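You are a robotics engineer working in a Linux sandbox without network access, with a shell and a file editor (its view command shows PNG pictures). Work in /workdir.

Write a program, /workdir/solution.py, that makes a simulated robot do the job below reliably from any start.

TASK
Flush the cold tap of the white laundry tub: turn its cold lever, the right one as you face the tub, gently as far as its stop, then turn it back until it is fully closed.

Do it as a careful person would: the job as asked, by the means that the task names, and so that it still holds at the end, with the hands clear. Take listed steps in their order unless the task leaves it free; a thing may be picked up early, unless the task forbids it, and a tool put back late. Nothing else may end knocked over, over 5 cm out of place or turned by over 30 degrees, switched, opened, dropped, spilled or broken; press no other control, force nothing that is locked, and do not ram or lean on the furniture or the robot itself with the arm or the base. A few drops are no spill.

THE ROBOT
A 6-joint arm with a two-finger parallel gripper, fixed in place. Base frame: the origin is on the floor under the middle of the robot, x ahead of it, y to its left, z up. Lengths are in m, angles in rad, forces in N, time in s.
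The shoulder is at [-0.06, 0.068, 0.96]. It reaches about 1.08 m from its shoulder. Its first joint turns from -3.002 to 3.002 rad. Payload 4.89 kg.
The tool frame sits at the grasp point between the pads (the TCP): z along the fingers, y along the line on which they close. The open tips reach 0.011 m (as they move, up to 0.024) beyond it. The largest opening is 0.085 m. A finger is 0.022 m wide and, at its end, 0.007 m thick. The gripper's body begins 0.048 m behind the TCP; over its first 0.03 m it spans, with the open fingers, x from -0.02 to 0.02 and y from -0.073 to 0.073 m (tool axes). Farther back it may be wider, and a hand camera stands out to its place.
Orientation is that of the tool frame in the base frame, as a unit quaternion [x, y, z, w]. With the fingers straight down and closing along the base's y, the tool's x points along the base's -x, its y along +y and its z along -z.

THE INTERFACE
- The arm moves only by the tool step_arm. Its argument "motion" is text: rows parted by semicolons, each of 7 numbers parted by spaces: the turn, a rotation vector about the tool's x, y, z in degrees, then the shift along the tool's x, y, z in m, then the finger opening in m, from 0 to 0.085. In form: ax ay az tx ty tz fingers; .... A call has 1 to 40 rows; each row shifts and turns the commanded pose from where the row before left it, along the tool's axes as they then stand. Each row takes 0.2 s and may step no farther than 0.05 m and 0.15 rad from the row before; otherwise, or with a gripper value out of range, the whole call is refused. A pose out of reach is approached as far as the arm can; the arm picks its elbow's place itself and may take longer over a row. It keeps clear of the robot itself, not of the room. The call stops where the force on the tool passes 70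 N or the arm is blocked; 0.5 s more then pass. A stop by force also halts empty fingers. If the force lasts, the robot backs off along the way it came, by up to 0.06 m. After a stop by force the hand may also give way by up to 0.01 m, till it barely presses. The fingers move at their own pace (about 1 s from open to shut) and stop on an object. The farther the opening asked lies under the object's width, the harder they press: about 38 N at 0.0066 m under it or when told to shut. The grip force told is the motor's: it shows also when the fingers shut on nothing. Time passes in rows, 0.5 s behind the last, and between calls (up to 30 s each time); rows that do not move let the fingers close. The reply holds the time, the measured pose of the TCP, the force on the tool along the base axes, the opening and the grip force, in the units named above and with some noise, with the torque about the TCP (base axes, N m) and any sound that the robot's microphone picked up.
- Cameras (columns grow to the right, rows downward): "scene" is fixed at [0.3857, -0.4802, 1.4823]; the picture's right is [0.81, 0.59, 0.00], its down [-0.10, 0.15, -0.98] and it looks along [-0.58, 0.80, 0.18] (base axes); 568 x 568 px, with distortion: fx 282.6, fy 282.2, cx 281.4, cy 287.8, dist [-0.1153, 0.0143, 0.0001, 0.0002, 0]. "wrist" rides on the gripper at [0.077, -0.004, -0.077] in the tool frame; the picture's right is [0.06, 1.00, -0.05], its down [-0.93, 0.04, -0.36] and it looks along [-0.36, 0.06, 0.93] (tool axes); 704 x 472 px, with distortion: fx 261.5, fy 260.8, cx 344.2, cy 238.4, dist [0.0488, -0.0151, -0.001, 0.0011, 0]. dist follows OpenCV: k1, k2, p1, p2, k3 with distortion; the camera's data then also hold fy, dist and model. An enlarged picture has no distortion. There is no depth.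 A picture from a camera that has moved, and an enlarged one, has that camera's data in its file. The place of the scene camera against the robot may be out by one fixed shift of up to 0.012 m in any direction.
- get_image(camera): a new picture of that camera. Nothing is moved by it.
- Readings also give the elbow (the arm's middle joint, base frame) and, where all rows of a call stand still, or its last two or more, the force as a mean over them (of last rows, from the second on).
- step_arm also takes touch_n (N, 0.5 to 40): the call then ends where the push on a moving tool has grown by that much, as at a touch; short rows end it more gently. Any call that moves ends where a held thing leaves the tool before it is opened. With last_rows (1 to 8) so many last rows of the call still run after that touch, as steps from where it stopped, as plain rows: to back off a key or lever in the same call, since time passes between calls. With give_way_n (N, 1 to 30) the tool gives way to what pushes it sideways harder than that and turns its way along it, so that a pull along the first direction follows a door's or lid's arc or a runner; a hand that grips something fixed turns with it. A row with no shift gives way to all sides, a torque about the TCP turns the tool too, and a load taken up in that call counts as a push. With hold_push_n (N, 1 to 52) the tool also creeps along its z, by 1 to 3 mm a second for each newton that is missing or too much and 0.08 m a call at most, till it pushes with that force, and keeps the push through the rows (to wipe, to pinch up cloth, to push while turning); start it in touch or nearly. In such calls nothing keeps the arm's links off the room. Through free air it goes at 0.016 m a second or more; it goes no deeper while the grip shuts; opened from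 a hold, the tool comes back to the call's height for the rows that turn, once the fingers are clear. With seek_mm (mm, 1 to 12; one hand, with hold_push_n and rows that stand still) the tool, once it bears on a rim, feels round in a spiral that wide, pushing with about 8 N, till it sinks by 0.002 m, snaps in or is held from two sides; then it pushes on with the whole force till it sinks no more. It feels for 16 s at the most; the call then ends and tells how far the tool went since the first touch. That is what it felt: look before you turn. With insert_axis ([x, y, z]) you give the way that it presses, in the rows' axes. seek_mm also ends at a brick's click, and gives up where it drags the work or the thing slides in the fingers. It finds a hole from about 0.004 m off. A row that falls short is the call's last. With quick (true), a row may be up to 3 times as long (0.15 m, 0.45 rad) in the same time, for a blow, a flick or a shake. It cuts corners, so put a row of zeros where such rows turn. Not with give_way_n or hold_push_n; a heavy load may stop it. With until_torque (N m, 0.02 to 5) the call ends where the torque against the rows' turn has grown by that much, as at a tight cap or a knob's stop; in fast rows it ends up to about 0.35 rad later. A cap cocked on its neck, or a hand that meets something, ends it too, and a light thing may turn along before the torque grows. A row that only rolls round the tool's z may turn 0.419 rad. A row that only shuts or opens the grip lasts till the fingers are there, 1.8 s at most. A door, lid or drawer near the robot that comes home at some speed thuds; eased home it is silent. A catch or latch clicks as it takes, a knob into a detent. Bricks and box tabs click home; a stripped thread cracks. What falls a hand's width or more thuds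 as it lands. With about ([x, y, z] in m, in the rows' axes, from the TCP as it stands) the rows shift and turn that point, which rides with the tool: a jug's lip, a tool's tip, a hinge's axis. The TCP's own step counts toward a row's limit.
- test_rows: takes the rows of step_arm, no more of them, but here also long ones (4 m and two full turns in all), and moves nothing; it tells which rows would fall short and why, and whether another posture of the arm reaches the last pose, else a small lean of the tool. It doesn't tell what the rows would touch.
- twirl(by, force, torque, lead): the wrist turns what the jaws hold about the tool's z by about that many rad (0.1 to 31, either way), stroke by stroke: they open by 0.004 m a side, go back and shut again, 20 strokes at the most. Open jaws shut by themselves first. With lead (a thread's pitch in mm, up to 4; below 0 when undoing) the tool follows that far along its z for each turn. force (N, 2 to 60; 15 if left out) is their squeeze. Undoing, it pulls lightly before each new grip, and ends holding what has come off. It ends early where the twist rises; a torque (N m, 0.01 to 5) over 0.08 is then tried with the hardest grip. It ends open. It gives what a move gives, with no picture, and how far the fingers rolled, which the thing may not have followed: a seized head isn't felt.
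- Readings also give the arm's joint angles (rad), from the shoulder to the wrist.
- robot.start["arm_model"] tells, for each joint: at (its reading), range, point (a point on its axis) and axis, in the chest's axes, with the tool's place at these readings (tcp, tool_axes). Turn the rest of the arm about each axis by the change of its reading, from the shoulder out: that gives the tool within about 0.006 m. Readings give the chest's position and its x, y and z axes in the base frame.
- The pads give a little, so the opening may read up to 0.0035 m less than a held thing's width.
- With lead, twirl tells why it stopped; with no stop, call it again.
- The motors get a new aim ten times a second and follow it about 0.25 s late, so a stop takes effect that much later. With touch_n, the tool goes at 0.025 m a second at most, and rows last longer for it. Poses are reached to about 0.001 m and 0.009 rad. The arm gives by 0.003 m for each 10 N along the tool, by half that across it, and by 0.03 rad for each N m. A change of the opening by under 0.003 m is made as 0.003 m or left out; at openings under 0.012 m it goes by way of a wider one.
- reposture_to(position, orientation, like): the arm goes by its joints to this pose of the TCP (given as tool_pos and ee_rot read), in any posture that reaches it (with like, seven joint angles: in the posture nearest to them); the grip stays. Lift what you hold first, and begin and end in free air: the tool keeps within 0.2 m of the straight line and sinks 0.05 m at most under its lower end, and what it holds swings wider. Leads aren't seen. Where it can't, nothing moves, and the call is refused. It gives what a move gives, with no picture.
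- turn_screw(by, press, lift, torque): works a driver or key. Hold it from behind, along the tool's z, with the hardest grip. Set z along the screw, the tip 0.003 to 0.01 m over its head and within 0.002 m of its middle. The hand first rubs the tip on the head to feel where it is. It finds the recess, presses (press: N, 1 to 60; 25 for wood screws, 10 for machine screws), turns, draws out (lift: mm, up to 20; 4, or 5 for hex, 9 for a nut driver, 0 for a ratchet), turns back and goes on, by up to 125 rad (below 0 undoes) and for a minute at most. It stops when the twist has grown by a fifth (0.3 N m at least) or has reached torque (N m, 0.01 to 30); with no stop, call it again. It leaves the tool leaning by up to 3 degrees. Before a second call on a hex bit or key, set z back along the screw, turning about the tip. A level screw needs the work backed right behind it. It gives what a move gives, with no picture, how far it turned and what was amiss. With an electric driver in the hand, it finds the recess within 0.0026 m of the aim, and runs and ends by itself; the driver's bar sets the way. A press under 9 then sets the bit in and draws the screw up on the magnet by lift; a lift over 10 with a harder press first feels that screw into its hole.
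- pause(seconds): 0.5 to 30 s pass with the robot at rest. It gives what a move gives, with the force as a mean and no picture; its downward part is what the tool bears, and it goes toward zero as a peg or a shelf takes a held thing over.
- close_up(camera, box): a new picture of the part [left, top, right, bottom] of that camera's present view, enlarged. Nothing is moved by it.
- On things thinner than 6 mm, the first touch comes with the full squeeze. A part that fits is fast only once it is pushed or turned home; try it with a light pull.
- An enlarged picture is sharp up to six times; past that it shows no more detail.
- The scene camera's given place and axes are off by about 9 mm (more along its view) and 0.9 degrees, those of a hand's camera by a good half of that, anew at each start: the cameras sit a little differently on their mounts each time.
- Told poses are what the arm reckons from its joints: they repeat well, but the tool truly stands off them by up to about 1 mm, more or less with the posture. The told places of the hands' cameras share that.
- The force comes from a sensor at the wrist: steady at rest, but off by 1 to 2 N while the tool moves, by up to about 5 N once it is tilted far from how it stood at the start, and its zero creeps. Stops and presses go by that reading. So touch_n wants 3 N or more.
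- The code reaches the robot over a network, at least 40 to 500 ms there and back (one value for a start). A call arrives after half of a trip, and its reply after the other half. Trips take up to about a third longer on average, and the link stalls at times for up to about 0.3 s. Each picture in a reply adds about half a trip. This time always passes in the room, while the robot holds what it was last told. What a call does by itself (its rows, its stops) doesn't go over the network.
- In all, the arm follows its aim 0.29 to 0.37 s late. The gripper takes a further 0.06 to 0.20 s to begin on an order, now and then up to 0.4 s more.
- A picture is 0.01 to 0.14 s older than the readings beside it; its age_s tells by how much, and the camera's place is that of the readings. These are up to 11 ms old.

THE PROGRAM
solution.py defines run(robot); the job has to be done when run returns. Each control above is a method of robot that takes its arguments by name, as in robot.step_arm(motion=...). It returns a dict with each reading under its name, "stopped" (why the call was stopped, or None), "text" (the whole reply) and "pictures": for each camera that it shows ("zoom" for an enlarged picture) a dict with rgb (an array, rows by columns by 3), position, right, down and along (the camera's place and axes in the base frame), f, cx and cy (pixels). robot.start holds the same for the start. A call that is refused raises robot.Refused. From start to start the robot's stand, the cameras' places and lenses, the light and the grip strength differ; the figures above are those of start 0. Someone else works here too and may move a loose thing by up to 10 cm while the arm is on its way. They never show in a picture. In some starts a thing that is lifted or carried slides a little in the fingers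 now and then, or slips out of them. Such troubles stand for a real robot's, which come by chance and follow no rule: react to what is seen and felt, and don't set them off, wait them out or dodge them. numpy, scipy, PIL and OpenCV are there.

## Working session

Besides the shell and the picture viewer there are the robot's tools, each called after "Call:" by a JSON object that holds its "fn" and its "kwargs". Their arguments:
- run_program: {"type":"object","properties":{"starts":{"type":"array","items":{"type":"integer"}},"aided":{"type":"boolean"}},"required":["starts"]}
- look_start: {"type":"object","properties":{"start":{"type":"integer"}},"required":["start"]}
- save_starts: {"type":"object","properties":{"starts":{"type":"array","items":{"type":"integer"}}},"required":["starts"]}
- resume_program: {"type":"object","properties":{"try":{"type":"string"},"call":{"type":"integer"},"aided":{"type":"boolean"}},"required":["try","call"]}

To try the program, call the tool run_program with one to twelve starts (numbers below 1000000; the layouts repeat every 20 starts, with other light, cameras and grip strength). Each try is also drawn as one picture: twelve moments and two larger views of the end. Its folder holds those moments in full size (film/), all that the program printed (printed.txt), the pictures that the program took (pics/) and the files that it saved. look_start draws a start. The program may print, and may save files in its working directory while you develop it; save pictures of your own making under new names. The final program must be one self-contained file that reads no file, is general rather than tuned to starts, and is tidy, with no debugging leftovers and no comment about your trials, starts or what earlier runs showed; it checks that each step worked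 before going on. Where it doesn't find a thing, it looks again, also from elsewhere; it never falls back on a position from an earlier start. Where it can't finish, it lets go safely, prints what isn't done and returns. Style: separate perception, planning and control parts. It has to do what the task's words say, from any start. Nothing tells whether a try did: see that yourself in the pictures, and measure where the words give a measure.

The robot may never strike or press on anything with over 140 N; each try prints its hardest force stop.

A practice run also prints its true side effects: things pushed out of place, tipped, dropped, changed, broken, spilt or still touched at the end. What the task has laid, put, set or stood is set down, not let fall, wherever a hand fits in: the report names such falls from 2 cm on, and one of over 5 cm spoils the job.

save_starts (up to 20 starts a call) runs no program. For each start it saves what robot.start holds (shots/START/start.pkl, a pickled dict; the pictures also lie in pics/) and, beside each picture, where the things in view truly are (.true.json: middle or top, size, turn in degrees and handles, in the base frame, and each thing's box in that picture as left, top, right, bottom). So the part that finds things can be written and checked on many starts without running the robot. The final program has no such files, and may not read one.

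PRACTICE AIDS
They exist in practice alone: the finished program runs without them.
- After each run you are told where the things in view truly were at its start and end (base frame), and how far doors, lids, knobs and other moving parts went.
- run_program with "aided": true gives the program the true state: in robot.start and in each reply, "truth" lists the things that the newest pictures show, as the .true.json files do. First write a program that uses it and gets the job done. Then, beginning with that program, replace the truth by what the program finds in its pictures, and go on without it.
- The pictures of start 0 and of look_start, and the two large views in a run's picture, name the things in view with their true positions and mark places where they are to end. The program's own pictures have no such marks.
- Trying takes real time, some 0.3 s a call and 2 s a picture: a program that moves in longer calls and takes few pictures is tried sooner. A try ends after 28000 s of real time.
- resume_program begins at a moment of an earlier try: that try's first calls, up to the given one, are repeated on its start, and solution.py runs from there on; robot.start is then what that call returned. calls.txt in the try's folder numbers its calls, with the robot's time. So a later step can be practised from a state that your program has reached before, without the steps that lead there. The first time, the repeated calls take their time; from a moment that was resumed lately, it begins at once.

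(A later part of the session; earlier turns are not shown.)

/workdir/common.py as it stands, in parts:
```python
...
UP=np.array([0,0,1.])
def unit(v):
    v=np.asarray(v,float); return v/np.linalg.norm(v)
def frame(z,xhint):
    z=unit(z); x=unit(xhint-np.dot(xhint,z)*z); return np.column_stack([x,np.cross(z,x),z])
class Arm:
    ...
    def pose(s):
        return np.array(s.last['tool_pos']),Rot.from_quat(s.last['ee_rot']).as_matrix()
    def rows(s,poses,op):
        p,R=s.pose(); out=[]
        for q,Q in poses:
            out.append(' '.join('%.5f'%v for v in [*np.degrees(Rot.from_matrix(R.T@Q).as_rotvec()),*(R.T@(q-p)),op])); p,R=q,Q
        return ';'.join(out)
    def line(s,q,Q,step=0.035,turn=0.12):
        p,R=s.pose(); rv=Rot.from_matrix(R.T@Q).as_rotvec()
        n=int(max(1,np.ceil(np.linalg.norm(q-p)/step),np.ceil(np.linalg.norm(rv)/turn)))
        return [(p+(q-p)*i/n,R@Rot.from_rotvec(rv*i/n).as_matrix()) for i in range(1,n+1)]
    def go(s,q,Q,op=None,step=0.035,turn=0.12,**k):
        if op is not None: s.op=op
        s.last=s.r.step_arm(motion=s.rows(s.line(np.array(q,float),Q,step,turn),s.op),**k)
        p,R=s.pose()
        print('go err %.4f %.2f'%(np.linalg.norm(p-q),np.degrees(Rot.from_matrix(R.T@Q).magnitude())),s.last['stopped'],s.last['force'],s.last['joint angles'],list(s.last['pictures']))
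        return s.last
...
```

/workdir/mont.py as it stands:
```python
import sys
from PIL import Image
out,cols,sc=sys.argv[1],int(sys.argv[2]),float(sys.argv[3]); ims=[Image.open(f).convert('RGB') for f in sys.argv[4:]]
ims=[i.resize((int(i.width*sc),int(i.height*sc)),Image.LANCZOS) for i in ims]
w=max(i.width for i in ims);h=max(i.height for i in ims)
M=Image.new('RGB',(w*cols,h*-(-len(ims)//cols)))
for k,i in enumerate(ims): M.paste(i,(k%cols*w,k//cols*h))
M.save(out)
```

```bash
cd /workdir; cat > kin.py <<'E'
from common import *
import json
np.set_printoptions(precision=3,suppress=True,linewidth=160)
M=pickle.load(open('/workdir/shots/0/start.pkl','rb'))['arm_model']
J=[0,1,3,4,5,6]; AT=np.array(M['at'])[J]; PT=np.array(M['point'])[J]+[0,0,.96]; AX=np.array([unit(M['axis'][j]) for j in J]); RG=np.array(M['range'])[J]
TCP=np.array(M['tcp'])+[0,0,.96]; TR=Rot.from_matrix(np.array(M['tool_axes']).T).as_matrix()
def fk(q):
    R=np.eye(3);t=np.zeros(3);P=[];A=[]
    for i in range(6):
        p=R@PT[i]+t;a=R@AX[i];P.append(p);A.append(a)
        D=Rot.from_rotvec(a*(q[i]-AT[i])).as_matrix();R=D@R;t=D@(t-p)+p
    return R@TCP+t,R@TR,np.array(P),np.array(A)
def ik(p,R,q):
    q=np.array(q,float)
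    for _ in range(60):
        x,Q,P,A=fk(q);e=np.r_[p-x,Rot.from_matrix(R@Q.T).as_rotvec()]
        if np.linalg.norm(e)<1e-5:break
        Jm=np.r_[np.cross(A,x-P).T,A.T];d=np.linalg.solve(Jm.T@Jm+1e-5*np.eye(6),Jm.T@e);q+=d*min(1,.3/np.abs(d).max())
    return q,np.linalg.norm(e)
def spheres(q,op=0.03):
    x,R,P,A=fk(q);S=[]
    def cap(n,a,b,r,k=8):
        for s in np.linspace(0,1,k):S.append((n,a+(b-a)*s,r))
    cap('upper',P[1],P[2]+.131*A[2],.06);cap('elbow',P[2],P[2]+.14*A[2],.06);cap('fore',P[2],P[3],.043,14)
    cap('w1',P[3]+.025*A[3],P[4],.045);W=x-.242*R[:,2]
    cap('w2',P[4]+.02*A[4],W,.045);cap('w3',W-.02*R[:,2],x-.1*R[:,2],.043)
    c=x+R@[.08,0,-.085];cap('cam',c,c,.032,1)
    for s in(1,-1):
        cap('knuckle',x+R@[0,s*.05,-.085],x+R@[0,s*(.012+op/2),-.04],.02,4)
        cap('finger',x+R@[0,s*(op/2+.004),.014],x+R@[0,s*(op/2+.006),-.03],.011,4)
    return S
def layout(s):
    T={t['name']:t for c in ('scene','wrist') for t in json.load(open(f'/workdir/shots/{s}/pics/000_{c}.true.json'))['things']}
    t=T['cold tap'];P=np.array(t['pivot']); u=unit(t['axis']); return P,np.array([u,np.cross(u,UP),UP])
BOX={'wall':([-3,-1,-1],[3,-.05,2]),'deck':([-.32,-.05,-.5],[.24,.065,-.048]),'rimR':([.21,0,-.5],[.24,.55,-.048]),'rimL':([-.32,0,-.5],[-.29,.55,-.048]),'rimF':([-.32,.49,-.5],[.24,.55,-.048]),
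'soap':([-.11,-.05,.37],[.03,.06,.62]),'cab':([.47,-.05,.28],[.85,.105,.75]),'rail':([.32,-.05,-.15],[.8,.045,.105])}
SP=np.array([[-.041,0,z] for z in np.linspace(-.05,.21,20)]+[[-.041,.095-.095*np.cos(a),.21+.095*np.sin(a)] for a in np.linspace(0,np.pi,20)]+[[-.041,.19,z] for z in np.linspace(.15,.21,5)])
def clear(q,P,B,op=.03,top=1):
    S=spheres(q,op);X=(np.array([s[1] for s in S])-P)@B.T;r=np.array([s[2] for s in S]);out=[]
    for n,(lo,hi) in BOX.items():
        d=np.linalg.norm(np.maximum(np.maximum(lo-X,X-hi),0),axis=1)-r;i=d.argmin();out.append((round(float(d[i]),3),n,S[i][0]))
    d=np.linalg.norm(X[:,None]-SP,axis=2).min(1)-r-.013;i=d.argmin();out.append((round(float(d[i]),3),'spout',S[i][0]))
    return sorted(out)[:top]
E
cat > k1.py <<'E'
from kin import *
for s in (0,3,9,13):
  P,B=layout(s);u,f,_=B
  for lean in (7,14):
    q=np.array([1.4,0.3,1.6,2.6,1.57,-1])
    for th,psi in [(0,22),(0,30),(42,42),(85,55),(85,62),(95,62)]:
        a,b,l=np.radians([th,psi,lean])
        r=np.cos(a)*UP+np.sin(a)*f;bk=np.cos(l)*(np.cos(b)*UP+np.sin(b)*f)+np.sin(l)*u
        q,e=ik(P+.032*u+.085*r,frame(-bk,u),q)
        print(s,lean,th,psi,q,round(e,4),clear(q,P,B,top=3))
E
python k1.py
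```

```text
0 7 0 22 [ 1.294  0.675  1.178  2.245  1.665 -1.055] 0.0 [(0.015, 'wall', 'knuckle'), (0.024, 'soap', 'w3'), (0.037, 'spout', 'w3')]
0 7 0 30 [ 1.317  0.654  1.282  2.447  1.742 -1.067] 0.0 [(0.016, 'wall', 'finger'), (0.043, 'spout', 'w3'), (0.055, 'soap', 'w3')]
0 7 42 42 [ 1.401  0.602  1.559  2.843  1.89  -1.067] 0.0 [(0.04, 'spout', 'w3'), (0.072, 'wall', 'finger'), (0.077, 'deck', 'finger')]
0 7 85 55 [ 1.467  0.728  1.698  3.305  2.04  -1.127] 0.0 [(0.026, 'deck', 'finger'), (0.053, 'spout', 'w3'), (0.071, 'rimR', 'w1')]
0 7 85 62 [ 1.484  0.788  1.696  3.484  2.102 -1.191] 0.0 [(0.025, 'deck', 'finger'), (0.039, 'rimR', 'w1'), (0.064, 'spout', 'w3')]
0 7 95 62 [ 1.484  0.817  1.695  3.511  2.102 -1.191] 0.0 [(0.013, 'deck', 'finger'), (0.024, 'rimR', 'w1'), (0.071, 'spout', 'finger')]
0 14 0 22 [ 1.259  0.645  1.256  2.352  1.543 -1.089] 0.0 [(0.015, 'wall', 'knuckle'), (0.046, 'soap', 'w3'), (0.047, 'spout', 'finger')]
0 14 0 30 [ 1.28   0.629  1.351  2.552  1.615 -1.105] 0.0 [(0.016, 'wall', 'finger'), (0.046, 'spout', 'finger'), (0.071, 'soap', 'w3')]
0 14 42 42 [ 1.361  0.584  1.619  2.95   1.756 -1.113] 0.0 [(0.054, 'spout', 'finger'), (0.073, 'wall', 'finger'), (0.077, 'deck', 'finger')]
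0 14 85 55 [ 1.425  0.717  1.751  3.41   1.895 -1.176] 0.0 [(0.026, 'deck', 'finger'), (0.064, 'rimR', 'w1'), (0.069, 'spout', 'w3')]
0 14 85 62 [ 1.441  0.776  1.749  3.583  1.951 -1.237] 0.0 [(0.025, 'deck', 'finger'), (0.034, 'rimR', 'w1'), (0.07, 'spout', 'finger')]
0 14 95 62 [ 1.441  0.805  1.747  3.61   1.951 -1.237] 0.0 [(0.013, 'deck', 'finger'), (0.019, 'rimR', 'w1'), (0.07, 'spout', 'finger')]
3 7 0 22 [ 1.505  0.749  1.049  2.175  1.714 -0.931] 0.0 [(0.015, 'wall', 'knuckle'), (0.024, 'soap', 'w3'), (0.037, 'spout', 'w3')]
3 7 0 30 [ 1.531  0.728  1.151  2.365  1.807 -0.945] 0.0 [(0.016, 'wall', 'finger'), (0.043, 'spout', 'w3'), (0.055, 'soap', 'w3')]
3 7 42 42 [ 1.625  0.68   1.415  2.732  1.98  -0.943] 0.0 [(0.04, 'spout', 'w3'), (0.072, 'wall', 'finger'), (0.077, 'deck', 'finger')]
3 7 85 55 [ 1.696  0.798  1.542  3.16   2.154 -1.011] 0.0 [(0.026, 'deck', 'finger'), (0.053, 'spout', 'w3'), (0.075, 'rimR', 'w1')]
3 7 85 62 [ 1.715  0.856  1.536  3.333  2.229 -1.087] 0.0 [(0.025, 'deck', 'finger'), (0.043, 'rimR', 'w1'), (0.064, 'spout', 'w3')]
3 7 95 62 [ 1.715  0.882  1.534  3.358  2.229 -1.087] 0.0 [(0.013, 'deck', 'finger'), (0.028, 'rimR', 'w1'), (0.071, 'spout', 'finger')]
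3 14 0 22 [ 1.473  0.711  1.146  2.308  1.602 -0.966] 0.0 [(0.015, 'wall', 'knuckle'), (0.046, 'soap', 'w3'), (0.047, 'spout', 'finger')]
3 14 0 30 [ 1.498  0.696  1.237  2.495  1.69  -0.987] 0.0 [(0.016, 'wall', 'finger'), (0.046, 'spout', 'finger'), (0.071, 'soap', 'w3')]
3 14 42 42 [ 1.591  0.657  1.487  2.864  1.858 -0.996] 0.0 [(0.054, 'spout', 'finger'), (0.073, 'wall', 'finger'), (0.077, 'deck', 'finger')]
3 14 85 55 [ 1.662  0.783  1.604  3.291  2.022 -1.072] 0.0 [(0.026, 'deck', 'finger'), (0.067, 'rimR', 'w1'), (0.069, 'spout', 'w3')]
3 14 85 62 [ 1.68   0.841  1.597  3.456  2.09  -1.146] 0.0 [(0.025, 'deck', 'finger'), (0.036, 'rimR', 'w1'), (0.07, 'spout', 'finger')]
3 14 95 62 [ 1.68   0.868  1.595  3.481  2.09  -1.146] 0.0 [(0.013, 'deck', 'finger'), (0.021, 'rimR', 'w1'), (0.07, 'spout', 'finger')]
9 7 0 22 [ 1.503  0.55   1.364  2.299  1.69  -0.992] 0.0 [(0.015, 'wall', 'knuckle'), (0.024, 'soap', 'w3'), (0.037, 'spout', 'w3')]
9 7 0 30 [ 1.53   0.538  1.453  2.489  1.777 -1.004] 0.0 [(0.016, 'wall', 'finger'), (0.043, 'spout', 'w3'), (0.055, 'soap', 'w3')]
9 7 42 42 [ 1.629  0.507  1.694  2.857  1.944 -0.994] 0.0 [(0.04, 'spout', 'w3'), (0.072, 'wall', 'finger'), (0.077, 'deck', 'finger')]
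9 7 85 55 [ 1.707  0.652  1.82   3.315  2.115 -1.054] 0.0 [(0.026, 'deck', 'finger'), (0.053, 'spout', 'w3'), (0.074, 'rimR', 'w1')]
9 7 85 62 [ 1.727  0.718  1.817  3.498  2.187 -1.124] 0.0 [(0.025, 'deck', 'finger'), (0.041, 'rimR', 'w1'), (0.064, 'spout', 'w3')]
9 7 95 62 [ 1.727  0.747  1.816  3.527  2.187 -1.124] 0.0 [(0.013, 'deck', 'finger'), (0.027, 'rimR', 'w1'), (0.071, 'spout', 'finger')]
9 14 0 22 [ 1.466  0.522  1.44   2.413  1.571 -1.03 ] 0.0 [(0.015, 'wall', 'knuckle'), (0.046, 'soap', 'w3'), (0.047, 'spout', 'finger')]
9 14 0 30 [ 1.491  0.513  1.523  2.603  1.653 -1.046] 0.0 [(0.016, 'wall', 'finger'), (0.046, 'spout', 'finger'), (0.071, 'soap', 'w3')]
9 14 42 42 [ 1.589  0.488  1.756  2.978  1.814 -1.047] 0.0 [(0.054, 'spout', 'finger'), (0.073, 'wall', 'finger'), (0.077, 'deck', 'finger')]
9 14 85 55 [ 1.665  0.641  1.875  3.438  1.974 -1.113] 0.0 [(0.026, 'deck', 'finger'), (0.066, 'rimR', 'w1'), (0.069, 'spout', 'w3')]
9 14 85 62 [ 1.685  0.707  1.872  3.613  2.04  -1.181] 0.0 [(0.025, 'deck', 'finger'), (0.035, 'rimR', 'w1'), (0.07, 'spout', 'finger')]
9 14 95 62 [ 1.685  0.738  1.87   3.643  2.04  -1.181] 0.0 [(0.013, 'deck', 'finger'), (0.02, 'rimR', 'w1'), (0.07, 'spout', 'finger')]
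13 7 0 22 [ 1.448  0.756  1.038  2.181  1.685 -1.004] 0.0 [(0.015, 'wall', 'knuckle'), (0.024, 'soap', 'w3'), (0.037, 'spout', 'w3')]
13 7 0 30 [ 1.471  0.732  1.148  2.381  1.769 -1.018] 0.0 [(0.016, 'wall', 'finger'), (0.043, 'spout', 'w3'), (0.055, 'soap', 'w3')]
13 7 42 42 [ 1.557  0.673  1.434  2.772  1.926 -1.02 ] 0.0 [(0.04, 'spout', 'w3'), (0.072, 'wall', 'finger'), (0.077, 'deck', 'finger')]
13 7 85 55 [ 1.623  0.788  1.571  3.218  2.084 -1.085] 0.0 [(0.026, 'deck', 'finger'), (0.053, 'spout', 'w3'), (0.073, 'rimR', 'w1')]
13 7 85 62 [ 1.64   0.846  1.568  3.394  2.15  -1.154] 0.0 [(0.025, 'deck', 'finger'), (0.04, 'rimR', 'w1'), (0.064, 'spout', 'w3')]
13 7 95 62 [ 1.64   0.872  1.566  3.419  2.15  -1.154] 0.0 [(0.013, 'deck', 'finger'), (0.025, 'rimR', 'w1'), (0.071, 'spout', 'finger')]
13 14 0 22 [ 1.414  0.721  1.129  2.302  1.567 -1.038] 0.0 [(0.015, 'wall', 'knuckle'), (0.046, 'soap', 'w3'), (0.047, 'spout', 'finger')]
13 14 0 30 [ 1.437  0.702  1.227  2.498  1.646 -1.057] 0.0 [(0.016, 'wall', 'finger'), (0.046, 'spout', 'finger'), (0.071, 'soap', 'w3')]
13 14 42 42 [ 1.52   0.653  1.499  2.89   1.796 -1.067] 0.0 [(0.054, 'spout', 'finger'), (0.073, 'wall', 'finger'), (0.077, 'deck', 'finger')]
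13 14 85 55 [ 1.585  0.774  1.629  3.333  1.944 -1.137] 0.0 [(0.026, 'deck', 'finger'), (0.065, 'rimR', 'w1'), (0.069, 'spout', 'w3')]
13 14 85 62 [ 1.602  0.83   1.625  3.501  2.005 -1.204] 0.0 [(0.025, 'deck', 'finger'), (0.034, 'rimR', 'w1'), (0.07, 'spout', 'finger')]
13 14 95 62 [ 1.602  0.858  1.623  3.526  2.005 -1.204] 0.0 [(0.013, 'deck', 'finger'), (0.019, 'rimR', 'w1'), (0.07, 'spout', 'finger')]
```

```bash
cd /workdir; cat common.py > solution.py; cat >> solution.py <<'E'
def run(robot):
    np.set_printoptions(precision=2,suppress=True)
    A=Arm(robot)
    T=robot.start['truth']
    T=T['things'] if isinstance(T,dict) else T
    t=[x for x in T if x['name']=='cold tap'][0]
    P=np.array(t['pivot']); u=unit(t['axis']); f=np.cross(u,UP)
    def fork(th,out=0):
        a,b,l=np.radians([th,28+th*29/85,12])
        r=np.cos(a)*UP+np.sin(a)*f;bk=np.cos(l)*(np.cos(b)*UP+np.sin(b)*f)+np.sin(l)*u
        return P+.0305*u+(.073+out)*r+0.009*bk,frame(-bk,u)
    def ang():
        T=A.last.get('truth',[])
        T=T['things'] if isinstance(T,dict) else T
        return [x['now'] for x in T if x['name']=='cold tap']
    q,Q=fork(0,0.05)
    A.go(q+0.12*f+0.1*u+0.05*UP,Q,0.045)
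    A.go(q,Q); robot.get_image(camera='wrist')
    A.go(*fork(0),step=0.004,touch_n=5); robot.get_image(camera='wrist')
    A.go(*fork(0),op=0.032); print(A.last['text'])
    def to(th):
        q,Q=fork(th)
        A.last=robot.step_arm(motion=A.rows(A.line(q,Q,0.002),A.op)+';0 0 0 0 0 0 0.032'*3)
        p,R=A.pose();F=np.array(A.last['force']);a=np.radians(th)
        r=np.cos(a)*UP+np.sin(a)*f;tg=np.cross(u,r);B=np.array([tg,r,u])
        print(th,ang(),'err',B@(p-q)*1e3,'F',B@F,'tau %.2f'%(u@(A.last['torque']+np.cross(p-P,F))),A.last['opening'],A.last['stopped'],[l for l in A.last['text'].split('\n') if 'sound' in l or 'heard' in l])
        return F@tg
    for th in [*range(1,8),*range(10,80,8),*range(80,95)]:
        if abs(to(th))>18 and th>70:break
    robot.get_image(camera='wrist');robot.get_image(camera='scene')
    print(A.last['text'])
    for th in [*range(th-1,78,-1),*range(74,8,-8),*range(5,-10,-1)]:
        if abs(to(th))>18 and th<20:break
    to(0)
    A.go(*fork(0),op=0.045)
    A.go(*fork(0,0.05),step=0.005); robot.get_image(camera='wrist')
E
```

```text
(no output)
```

Call:
{"fn": "run_program", "kwargs": {"starts": [0], "aided": true}}

```text
start 0: the program ran to its end; ended at 139 s after 72 calls; force stops 0; side effects: the hand isn't clear of sink tap cold; picture: runs/003_start0/film.png
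truly, at the start (base frame, m): cold tap middle [0.172, 0.832, 0.933], turned to -0.0 degrees (shut 0.0, open 85.0); tap spout middle [0.072, 0.827, 1.133], turned to 0.0 degrees (shut 0.0, open 60.0)
truly, at the end (base frame, m): cold tap middle [0.172, 0.832, 0.933], turned to -0.0 degrees (shut 0.0, open 85.0); tap spout middle [0.072, 0.827, 1.133], turned to -0.0 degrees (shut 0.0, open 60.0); hot tap middle [0.087, 0.926, 0.933], turned to 0.0 degrees (shut 0.0, open 85.0); soap dispenser push pad middle [0.099, 0.852, 1.315], slid to -0.0 (shut 0.0, open 0.012); plug middle [0.015, 0.995, 0.876], turned -8.0 degrees
truly, parts that move: cold tap turns from 0 (shut) to 85 (open) degrees: -0 at the start, -0 to 85 on the way, -0 at the end; tap spout turns from 0 (shut) to 60 (open) degrees: 0 at the start, 0 to 0 on the way, -0 at the end; hot tap turns from 0 (shut) to 85 (open) degrees: 0 at the start, 0 to 0 on the way, 0 at the end; soap dispenser push pad slides from 0 (shut) to 12 (open) mm: -0 at the start, -0 to -0 on the way, -0 at the end
.42 -0.18] F [-26.06  -0.53  -3.28] tau -1.37 0.0357 None []
86 [85.0] err [ 1.77  0.38 -0.11] F [-22.19   2.36  -3.43] tau -1.13 0.0353 None []
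85 [85.0] err [2.58 0.11 0.15] F [-18.97   2.37  -2.94] tau -0.97 0.035 None []
84 [85.0] err [ 3.19  0.02 -0.14] F [-12.15   5.9    0.02] tau -0.53 0.0334 None []
83 [85.0] err [ 3.83 -1.46  0.43] F [-5.89  2.1  -0.43] tau -0.37 0.0327 None []
82 [85.0] err [ 3.43 -1.36  0.63] F [-0.33 -0.94 -0.33] tau -0.11 0.0323 None []
81 [85.0] err [ 0.71  0.08 -0.53] F [ 0.25 -0.32 -0.16] tau 0.05 0.0323 None []
80 [84.6] err [ 0.42  0.13 -0.18] F [ 4.3   1.35 -1.88] tau 0.31 0.0327 None []
79 [83.6] err [ 0.3   0.05 -0.13] F [ 4.56  1.42 -2.86] tau 0.36 0.0327 None []
74 [79.2] err [ 0.54  0.84 -0.1 ] F [3.93 3.18 0.7 ] tau 0.22 0.0331 None []
66 [71.5] err [-0.34  0.98 -0.44] F [5.03 4.18 1.71] tau 0.35 0.0331 None []
58 [64.1] err [ 0.13 -0.35  0.04] F [ 5.28  2.98 -0.23] tau 0.41 0.0331 None []
50 [56.1] err [-0.67  0.23  0.08] F [6.02 1.11 1.79] tau 0.61 0.0331 None []
42 [49.1] err [-0.02 -0.1  -0.27] F [4.86 1.69 0.02] tau 0.41 0.0331 None []
34 [41.9] err [ 0.   -0.36  0.37] F [ 4.51  1.11 -2.19] tau 0.33 0.0327 None []
26 [33.4] err [-0.06  0.69  0.29] F [6.25 0.16 0.92] tau 0.31 0.0331 None []
18 [24.3] err [-0.01  0.93 -0.05] F [6.27 2.04 1.18] tau 0.30 0.0331 None []
10 [14.8] err [0.41 1.08 0.16] F [7.32 1.19 0.3 ] tau 0.47 0.0331 None []
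5 [9.0] err [0.37 0.26 0.32] F [6.48 2.58 0.83] tau 0.25 0.0331 None []
4 [6.6] err [-0.76  0.05 -0.01] F [7.08 3.4  1.21] tau 0.31 0.0331 None []
3 [6.4] err [ 0.15 -0.09 -0.03] F [6.88 2.66 1.34] tau 0.35 0.0331 None []
2 [5.2] err [0.03 0.22 0.18] F [8.07 2.18 1.4 ] tau 0.54 0.0331 None []
1 [3.9] err [-0.05  0.16 -0.03] F [7.54 2.03 1.51] tau 0.48 0.0331 None []
0 [2.6] err [ 0.07  0.33 -0.02] F [6.74 1.9  1.04] tau 0.32 0.0331 None []
-1 [1.2] err [0.04 0.21 0.12] F [7.12 1.18 1.13] tau 0.43 0.0331 None []
-2 [-0.0] err [ 0.17  0.22 -0.15] F [7.84 2.83 1.09] tau 0.50 0.0331 None []
-3 [-0.0] err [0.99 0.1  0.04] F [10.28  2.97  1.63] tau 0.54 0.0334 None []
-4 [-0.0] err [ 1.27  0.32 -0.08] F [17.24  2.3   4.81] tau 0.88 0.0346 None []
-5 [-0.0] err [2.16 0.3  0.04] F [22.73  3.73  5.43] tau 1.19 0.0353 None []
0 [-0.0] err [-2.49  0.23  0.14] F [13.46  4.8   2.65] tau 0.79 0.0338 None []
go err 0.0060 0.82 None [1.3, 0.6, -0.5] [1.288, 0.646, 0.0, 1.326, 2.503, 1.646, -1.086] []
go err 0.0011 0.30 None [0.7, 0.3, -1.1] [1.288, 0.597, 0.0, 1.257, 2.379, 1.637, -1.091] []
```

```bash
cd /workdir; head -62 runs/003_start0/printed.txt; ls runs/003_start0/pics; python mont.py m.png 2 1 $(ls runs/003_start0/pics/*wrist.png | tail -4)
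```

```text
go err 0.0003 0.18 None [0.6, 0.0, -0.9] [1.246, 0.197, 0.0, 1.698, 2.423, 1.614, -1.126] []
go err 0.0003 0.17 None [-0.1, 0.2, 0.1] [1.288, 0.593, 0.0, 1.26, 2.377, 1.635, -1.087] []
go err 0.0008 0.15 None [0.6, 0.1, -0.7] [1.288, 0.632, 0.0, 1.332, 2.491, 1.635, -1.087] []
go err 0.0005 0.15 None [-0.2, -0.4, -0.6] [1.288, 0.634, 0.0, 1.332, 2.492, 1.635, -1.087] []
clock: 12.2
tool_pos: [0.1757, 0.8217, 0.9937]
ee_rot: [0.892, -0.369, 0.005, -0.262]
force: [-0.2, -0.4, -0.6]
torque: [0.07, -0.04, 0.01]
opening: 0.0323
grip_force: 0.0
joint angles: [1.288, 0.634, 0.0, 1.332, 2.492, 1.635, -1.087]
elbow: [0.1231, 0.243, 1.3029]
joints allow a turn about the tool's z of: [4.014, -1.92]
chest position: [-0.0, -0.0, 0.96]
chest axes: [[1.0, 0.0, 0.0], [0.0, 1.0, 0.0], [0.0, 0.0, 1.0]]
1 [-0.0] err [-0.87 -0.15 -0.64] F [-0.29 -0.71  0.41] tau -0.01 0.0323 None []
2 [-0.0] err [-0.16 -0.38  0.1 ] F [-0.29 -0.71  0.55] tau -0.02 0.0323 None []
3 [-0.0] err [ 0.75  0.64 -0.07] F [-0.12 -0.81  0.42] tau 0.01 0.0323 None []
4 [0.0] err [-0.59 -0.14 -0.15] F [-0.71 -0.45  0.67] tau 0.01 0.0323 None []
5 [0.6] err [-0.96 -0.05  0.47] F [-3.38  0.01 -0.73] tau -0.19 0.0327 None []
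6 [2.1] err [-0.03  0.28  0.44] F [-4.89  1.09  1.6 ] tau -0.54 0.0327 None []
7 [2.6] err [-0.09  0.44  0.36] F [-4.67  0.43  2.53] tau -0.38 0.0327 None []
10 [5.3] err [-0.55  0.71  0.54] F [-5.21  1.62  2.24] tau -0.48 0.0331 None []
18 [13.1] err [ 0.16  0.77 -0.83] F [-4.88  2.94  2.43] tau -0.41 0.0331 None []
26 [20.2] err [-0.14  0.65 -0.71] F [-6.03  2.51 -0.  ] tau -0.64 0.0331 None []
34 [28.1] err [0.55 0.   0.05] F [-5.21  1.91 -0.16] tau -0.50 0.0331 None []
42 [35.1] err [-0.24 -0.56  0.69] F [-4.73  1.26 -0.27] tau -0.43 0.0327 None []
50 [42.8] err [0.46 0.02 0.11] F [-4.62  0.1   1.27] tau -0.44 0.0327 None []
58 [49.1] err [-1.54  0.93  0.26] F [-7.1   0.53 -0.38] tau -0.53 0.0331 None []
66 [60.7] err [0.74 0.94 0.01] F [-6.98  2.02  0.09] tau -0.43 0.0331 None []
74 [69.6] err [-0.14  0.65  0.24] F [-6.49  2.03  1.07] tau -0.32 0.0331 None []
80 [76.5] err [-0.32 -0.03 -0.2 ] F [-7.13  1.61  2.92] tau -0.44 0.0331 None []
81 [78.8] err [ 0.84  0.25 -0.16] F [-7.03  2.28  0.98] tau -0.42 0.0331 None []
82 [79.0] err [-0.33 -0.09  0.1 ] F [-6.3   1.9   1.11] tau -0.36 0.0331 None []
83 [81.1] err [ 0.72 -0.55 -0.18] F [-7.24  0.91 -0.42] tau -0.46 0.0331 None []
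84 [81.2] err [-0.49 -0.58 -0.18] F [-7.08  1.48 -0.53] tau -0.40 0.0331 None []
85 [82.9] err [ 0.43 -0.34  0.05] F [-6.19 -1.86 -0.26] tau -0.38 0.0331 None []
86 [83.3] err [-0.48 -0.25  0.06] F [-6.08 -2.33 -0.21] tau -0.33 0.0331 None []
87 [85.0] err [-0.29 -0.29 -0.29] F [-6.85 -2.66 -0.5 ] tau -0.46 0.0331 None []
88 [85.0] err [-1.3  -0.28 -0.08] F [-8.41 -3.   -0.8 ] tau -0.44 0.0334 None []
89 [85.0] err [-1.81 -0.22  0.07] F [-12.1   -5.69  -0.86] tau -0.60 0.0346 None []
90 [85.0] err [-2.73 -0.15  0.08] F [-17.4   -5.52   0.01] tau -0.86 0.035 None []
91 [85.0] err [-3.45  0.29 -0.25] F [-23.38  -6.89  -0.61] tau -1.36 0.0357 None []
clock: 68.1
tool_pos: [0.1186, 0.7709, 0.9197]
ee_rot: [0.809, -0.306, 0.116, -0.488]
force: [4.4, 4.8, 23.5]
mean force: [4.54, 4.76, 23.24]
torque: [0.37, -0.45, 0.03]
opening: 0.0357
grip_force: 12.8
joint angles: [1.443, 0.763, 0.0, 1.728, 3.491, 1.972, -1.197]
elbow: [0.0899, 0.2919, 1.267]
joints allow a turn about the tool's z of: [4.189, -1.745]
chest position: [-0.0, -0.0004, 0.96]
chest axes: [[1.0, 0.0, 0.0], [0.0, 1.0, 0.0005], [0.0, -0.0005, 1.0]]
90 [85.0] err [-2.03  0.42 -0.03] F [-27.2   -6.19  -3.71] tau -1.46 0.0361 None []
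89 [85.0] err [-0.8   0.55 -0.1 ] F [-29.28  -4.44  -2.94] tau -1.69 0.0365 None []
88 [85.0] err [ 0.13  0.67 -0.17] F [-29.45  -3.76  -3.49] tau -1.65 0.0365 None []
87 [85.0] err [ 0.95  0.42 -0.18] F [-26.06  -0.53  -3.28] tau -1.37 0.0357 None []
86 [85.0] err [ 1.77  0.38 -0.11] F [-22.19   2.36  -3.43] tau -1.13 0.0353 None []
000_scene.json
000_scene.png
000_wrist.json
000_wrist.png
004_wrist.json
004_wrist.png
006_wrist.json
006_wrist.png
046_wrist.json
046_wrist.png
047_scene.json
047_scene.png
093_wrist.json
093_wrist.png
```

View /workdir/m.png

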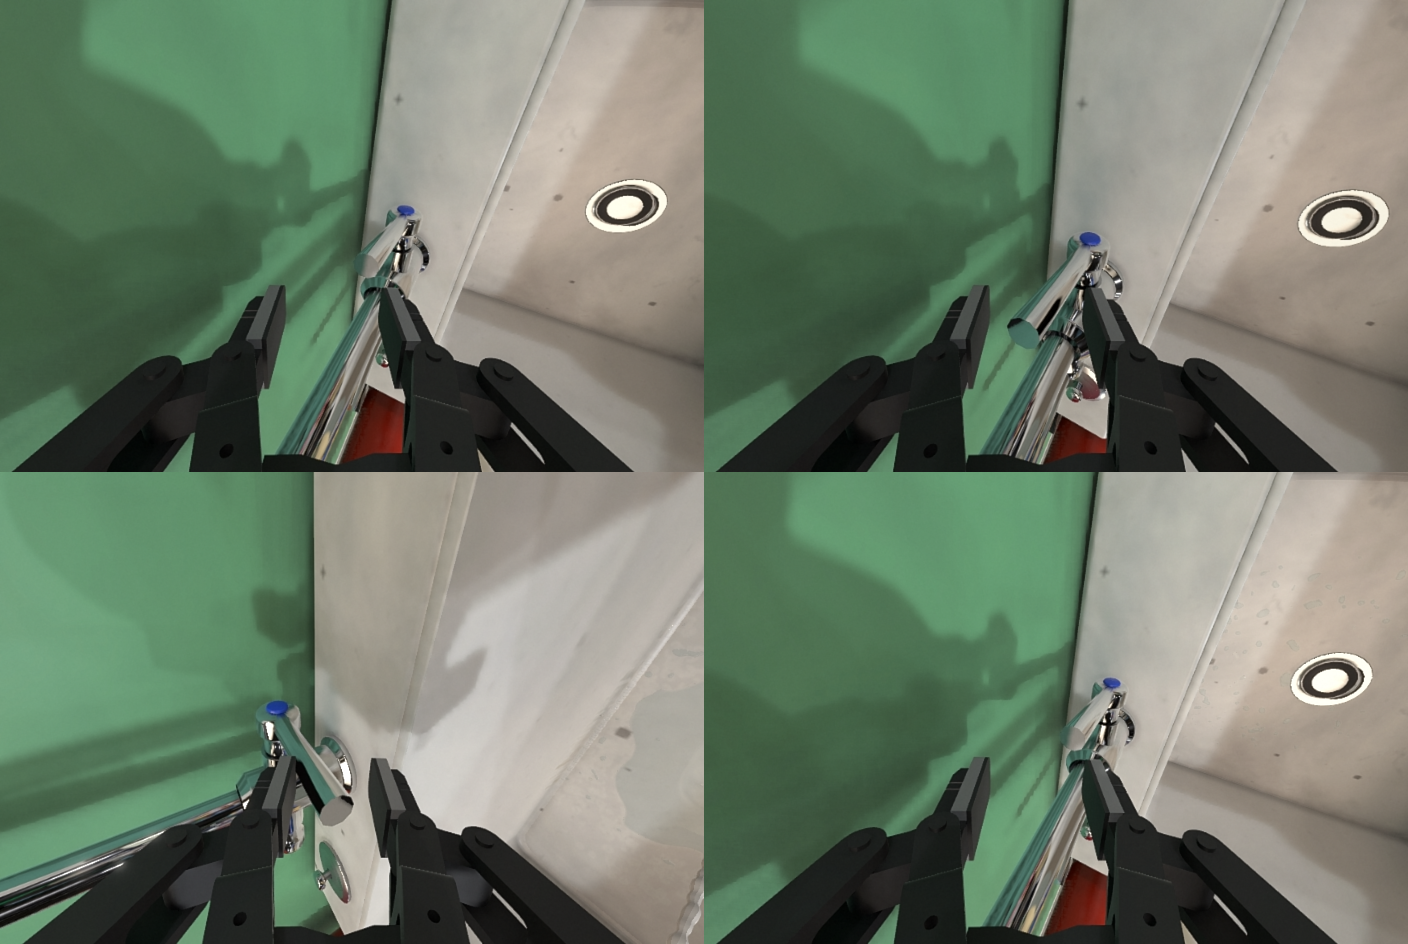

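Call:
{"fn": "save_starts", "kwargs": {"starts": [20,21,22,23,26,30,33,35,39,42,46,53,1013,1019,2006,3002]}}

```text
shots/20: start.pkl, pics/000_scene.true.json, pics/000_wrist.true.json
shots/21: start.pkl, pics/000_scene.true.json, pics/000_wrist.true.json
shots/22: start.pkl, pics/000_scene.true.json, pics/000_wrist.true.json
shots/23: start.pkl, pics/000_scene.true.json, pics/000_wrist.true.json
shots/26: start.pkl, pics/000_scene.true.json, pics/000_wrist.true.json
shots/30: start.pkl, pics/000_scene.true.json, pics/000_wrist.true.json
shots/33: start.pkl, pics/000_scene.true.json, pics/000_wrist.true.json
shots/35: start.pkl, pics/000_scene.true.json, pics/000_wrist.true.json
shots/39: start.pkl, pics/000_scene.true.json, pics/000_wrist.true.json
shots/42: start.pkl, pics/000_scene.true.json, pics/000_wrist.true.json
shots/46: start.pkl, pics/000_scene.true.json, pics/000_wrist.true.json
shots/53: start.pkl, pics/000_scene.true.json, pics/000_wrist.true.json
shots/1013: start.pkl, pics/000_scene.true.json, pics/000_wrist.true.json
shots/1019: start.pkl, pics/000_scene.true.json, pics/000_wrist.true.json
shots/2006: start.pkl, pics/000_scene.true.json, pics/000_wrist.true.json
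shots/3002: start.pkl, pics/000_scene.true.json, pics/000_wrist.true.json
```

```bash
cd /workdir; cat > k2.py <<'E'
from kin import *
import os
for s in sorted(map(int,os.listdir('shots')),key=lambda s:(s%20,s)):
    if s%20 not in (0,1,2,3,6,10,13,15,19): continue
    d=pickle.load(open(f'shots/{s}/start.pkl','rb'));P,B=layout(s);c=d['pictures']['wrist'];R=Rot.from_quat(d['ee_rot']).as_matrix()
    T={t['name']:t for c_ in ('scene','wrist') for t in json.load(open(f'shots/{s}/pics/000_{c_}.true.json'))['things']}
    print(s,d['tool_pos'],P,B[0],T['cold tap']['now'],c['f'],c['rgb'].shape,R.T@(c['position']-d['tool_pos']),R.T@c['along'],c['model'])
E
python k2.py
```

```text
0 [0.19, 0.5048, 1.1499] [0.157 0.849 0.913] [ 0.671 -0.741  0.   ] -0.0 261.5 (472, 704, 3) [ 0.076 -0.004 -0.077] [-0.358  0.063  0.932] radial
20 [0.2099, 0.3951, 1.1758] [0.157 0.849 0.913] [ 0.671 -0.741  0.   ] -0.0 264.6 (472, 704, 3) [ 0.078  0.006 -0.078] [-0.5   -0.008  0.866] radial
1 [0.188, 0.5023, 1.1159] [-0.002  0.829  0.913] [ 0.727 -0.687  0.   ] -0.0 279.4 (472, 704, 3) [ 0.075  0.003 -0.076] [-0.48   0.058  0.875] radial
21 [0.0242, 0.4734, 1.2004] [-0.002  0.829  0.913] [ 0.727 -0.687  0.   ] -0.0 232.0 (472, 704, 3) [ 0.077 -0.003 -0.072] [-0.378  0.038  0.925] radial
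2 [0.1931, 0.3371, 1.3059] [-0.014  0.852  0.92 ] [ 0.722 -0.692  0.   ] -0.0 259.4 (472, 704, 3) [ 0.079 -0.007 -0.08 ] [-0.468 -0.044  0.882] radial
22 [0.2261, 0.3162, 1.3051] [-0.014  0.852  0.92 ] [ 0.722 -0.692  0.   ] -0.0 246.7 (472, 704, 3) [ 0.073  0.001 -0.074] [-0.504  0.031  0.863] radial
42 [-0.2091, 0.5198, 1.1195] [-0.014  0.852  0.92 ] [ 0.722 -0.692  0.   ] -0.0 240.0 (472, 704, 3) [ 0.082  0.006 -0.077] [-0.44   0.013  0.898] radial
3002 [-0.2628, 0.3945, 1.1986] [-0.014  0.852  0.92 ] [ 0.722 -0.692  0.   ] 0.0 251.3 (472, 704, 3) [ 0.076 -0.002 -0.075] [-0.401 -0.056  0.915] radial
3 [0.1307, 0.4486, 1.1934] [-0.006  0.879  0.912] [ 0.727 -0.687  0.   ] -0.0 295.1 (472, 704, 3) [ 0.079  0.003 -0.079] [-0.478 -0.009  0.878] radial
23 [-0.2868, 0.4813, 1.1141] [-0.006  0.879  0.912] [ 0.727 -0.687  0.   ] -0.0 216.3 (472, 704, 3) [ 0.082  0.002 -0.076] [-0.478  0.051  0.877] radial
6 [0.323, 0.3827, 1.1046] [0.181 0.825 0.907] [ 0.617 -0.787  0.   ] -0.0 224.0 (472, 704, 3) [ 0.083  0.001 -0.079] [-0.492  0.031  0.87 ] radial
26 [0.2687, 0.4916, 1.1194] [0.181 0.825 0.907] [ 0.617 -0.787  0.   ] -0.0 306.5 (472, 704, 3) [ 0.08   0.003 -0.079] [-0.434 -0.026  0.901] radial
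46 [-0.0772, 0.4683, 1.2122] [0.181 0.825 0.907] [ 0.617 -0.787  0.   ] -0.0 252.8 (472, 704, 3) [ 0.077  0.003 -0.079] [-0.437 -0.027  0.899] radial
2006 [0.3939, 0.2688, 1.1942] [0.181 0.825 0.907] [ 0.617 -0.787  0.   ] -0.0 269.1 (472, 704, 3) [ 0.079 -0.003 -0.077] [-0.426 -0.041  0.904] radial
10 [0.3177, 0.3524, 1.1645] [0.083 0.886 0.902] [ 0.661 -0.751  0.   ] 0.0 264.7 (472, 704, 3) [ 0.075  0.004 -0.077] [-0.475  0.018  0.88 ] radial
30 [-0.1023, 0.5546, 1.144] [0.083 0.886 0.902] [ 0.661 -0.751  0.   ] -0.0 244.9 (472, 704, 3) [ 0.083 -0.002 -0.076] [-0.443 -0.02   0.896] radial
13 [0.3337, 0.3632, 1.1201] [0.036 0.885 0.912] [ 0.741 -0.671  0.   ] -0.0 238.8 (472, 704, 3) [ 0.082 -0.003 -0.079] [-0.467 -0.01   0.884] radial
33 [0.2482, 0.3911, 1.117] [0.036 0.885 0.912] [ 0.741 -0.671  0.   ] -0.0 249.3 (472, 704, 3) [ 0.078 -0.003 -0.075] [-0.379  0.069  0.923] radial
53 [0.0264, 0.4429, 1.1451] [0.037 0.885 0.912] [ 0.741 -0.671  0.   ] 0.0 272.3 (472, 704, 3) [ 0.083  0.003 -0.076] [-0.361 -0.049  0.931] radial
1013 [0.3044, 0.364, 1.2006] [0.037 0.885 0.912] [ 0.741 -0.671  0.   ] -0.0 238.1 (472, 704, 3) [ 0.075 -0.003 -0.074] [-0.376 -0.042  0.926] radial
15 [-0.2525, 0.4014, 1.1588] [0.093 0.854 0.916] [ 0.671 -0.741  0.   ] 0.0 318.5 (472, 704, 3) [ 0.079  0.004 -0.08 ] [-0.454  0.069  0.888] radial
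35 [-0.0033, 0.4743, 1.1126] [0.093 0.854 0.916] [ 0.671 -0.741  0.   ] -0.0 270.5 (472, 704, 3) [ 0.075 -0.    -0.075] [-0.353 -0.061  0.934] radial
19 [0.3139, 0.3555, 1.1198] [0.06  0.816 0.919] [ 0.722 -0.692  0.   ] -0.0 261.6 (472, 704, 3) [ 0.078 -0.001 -0.079] [-0.467 -0.017  0.884] radial
39 [0.0141, 0.5602, 1.133] [0.06  0.816 0.919] [ 0.722 -0.692  0.   ] -0.0 229.8 (472, 704, 3) [ 0.078 -0.006 -0.072] [-0.467  0.004  0.884] radial
1019 [0.1678, 0.4243, 1.1628] [0.06  0.816 0.919] [ 0.722 -0.692  0.   ] -0.0 297.8 (472, 704, 3) [ 0.082 -0.004 -0.079] [-0.401  0.06   0.914] radial
```

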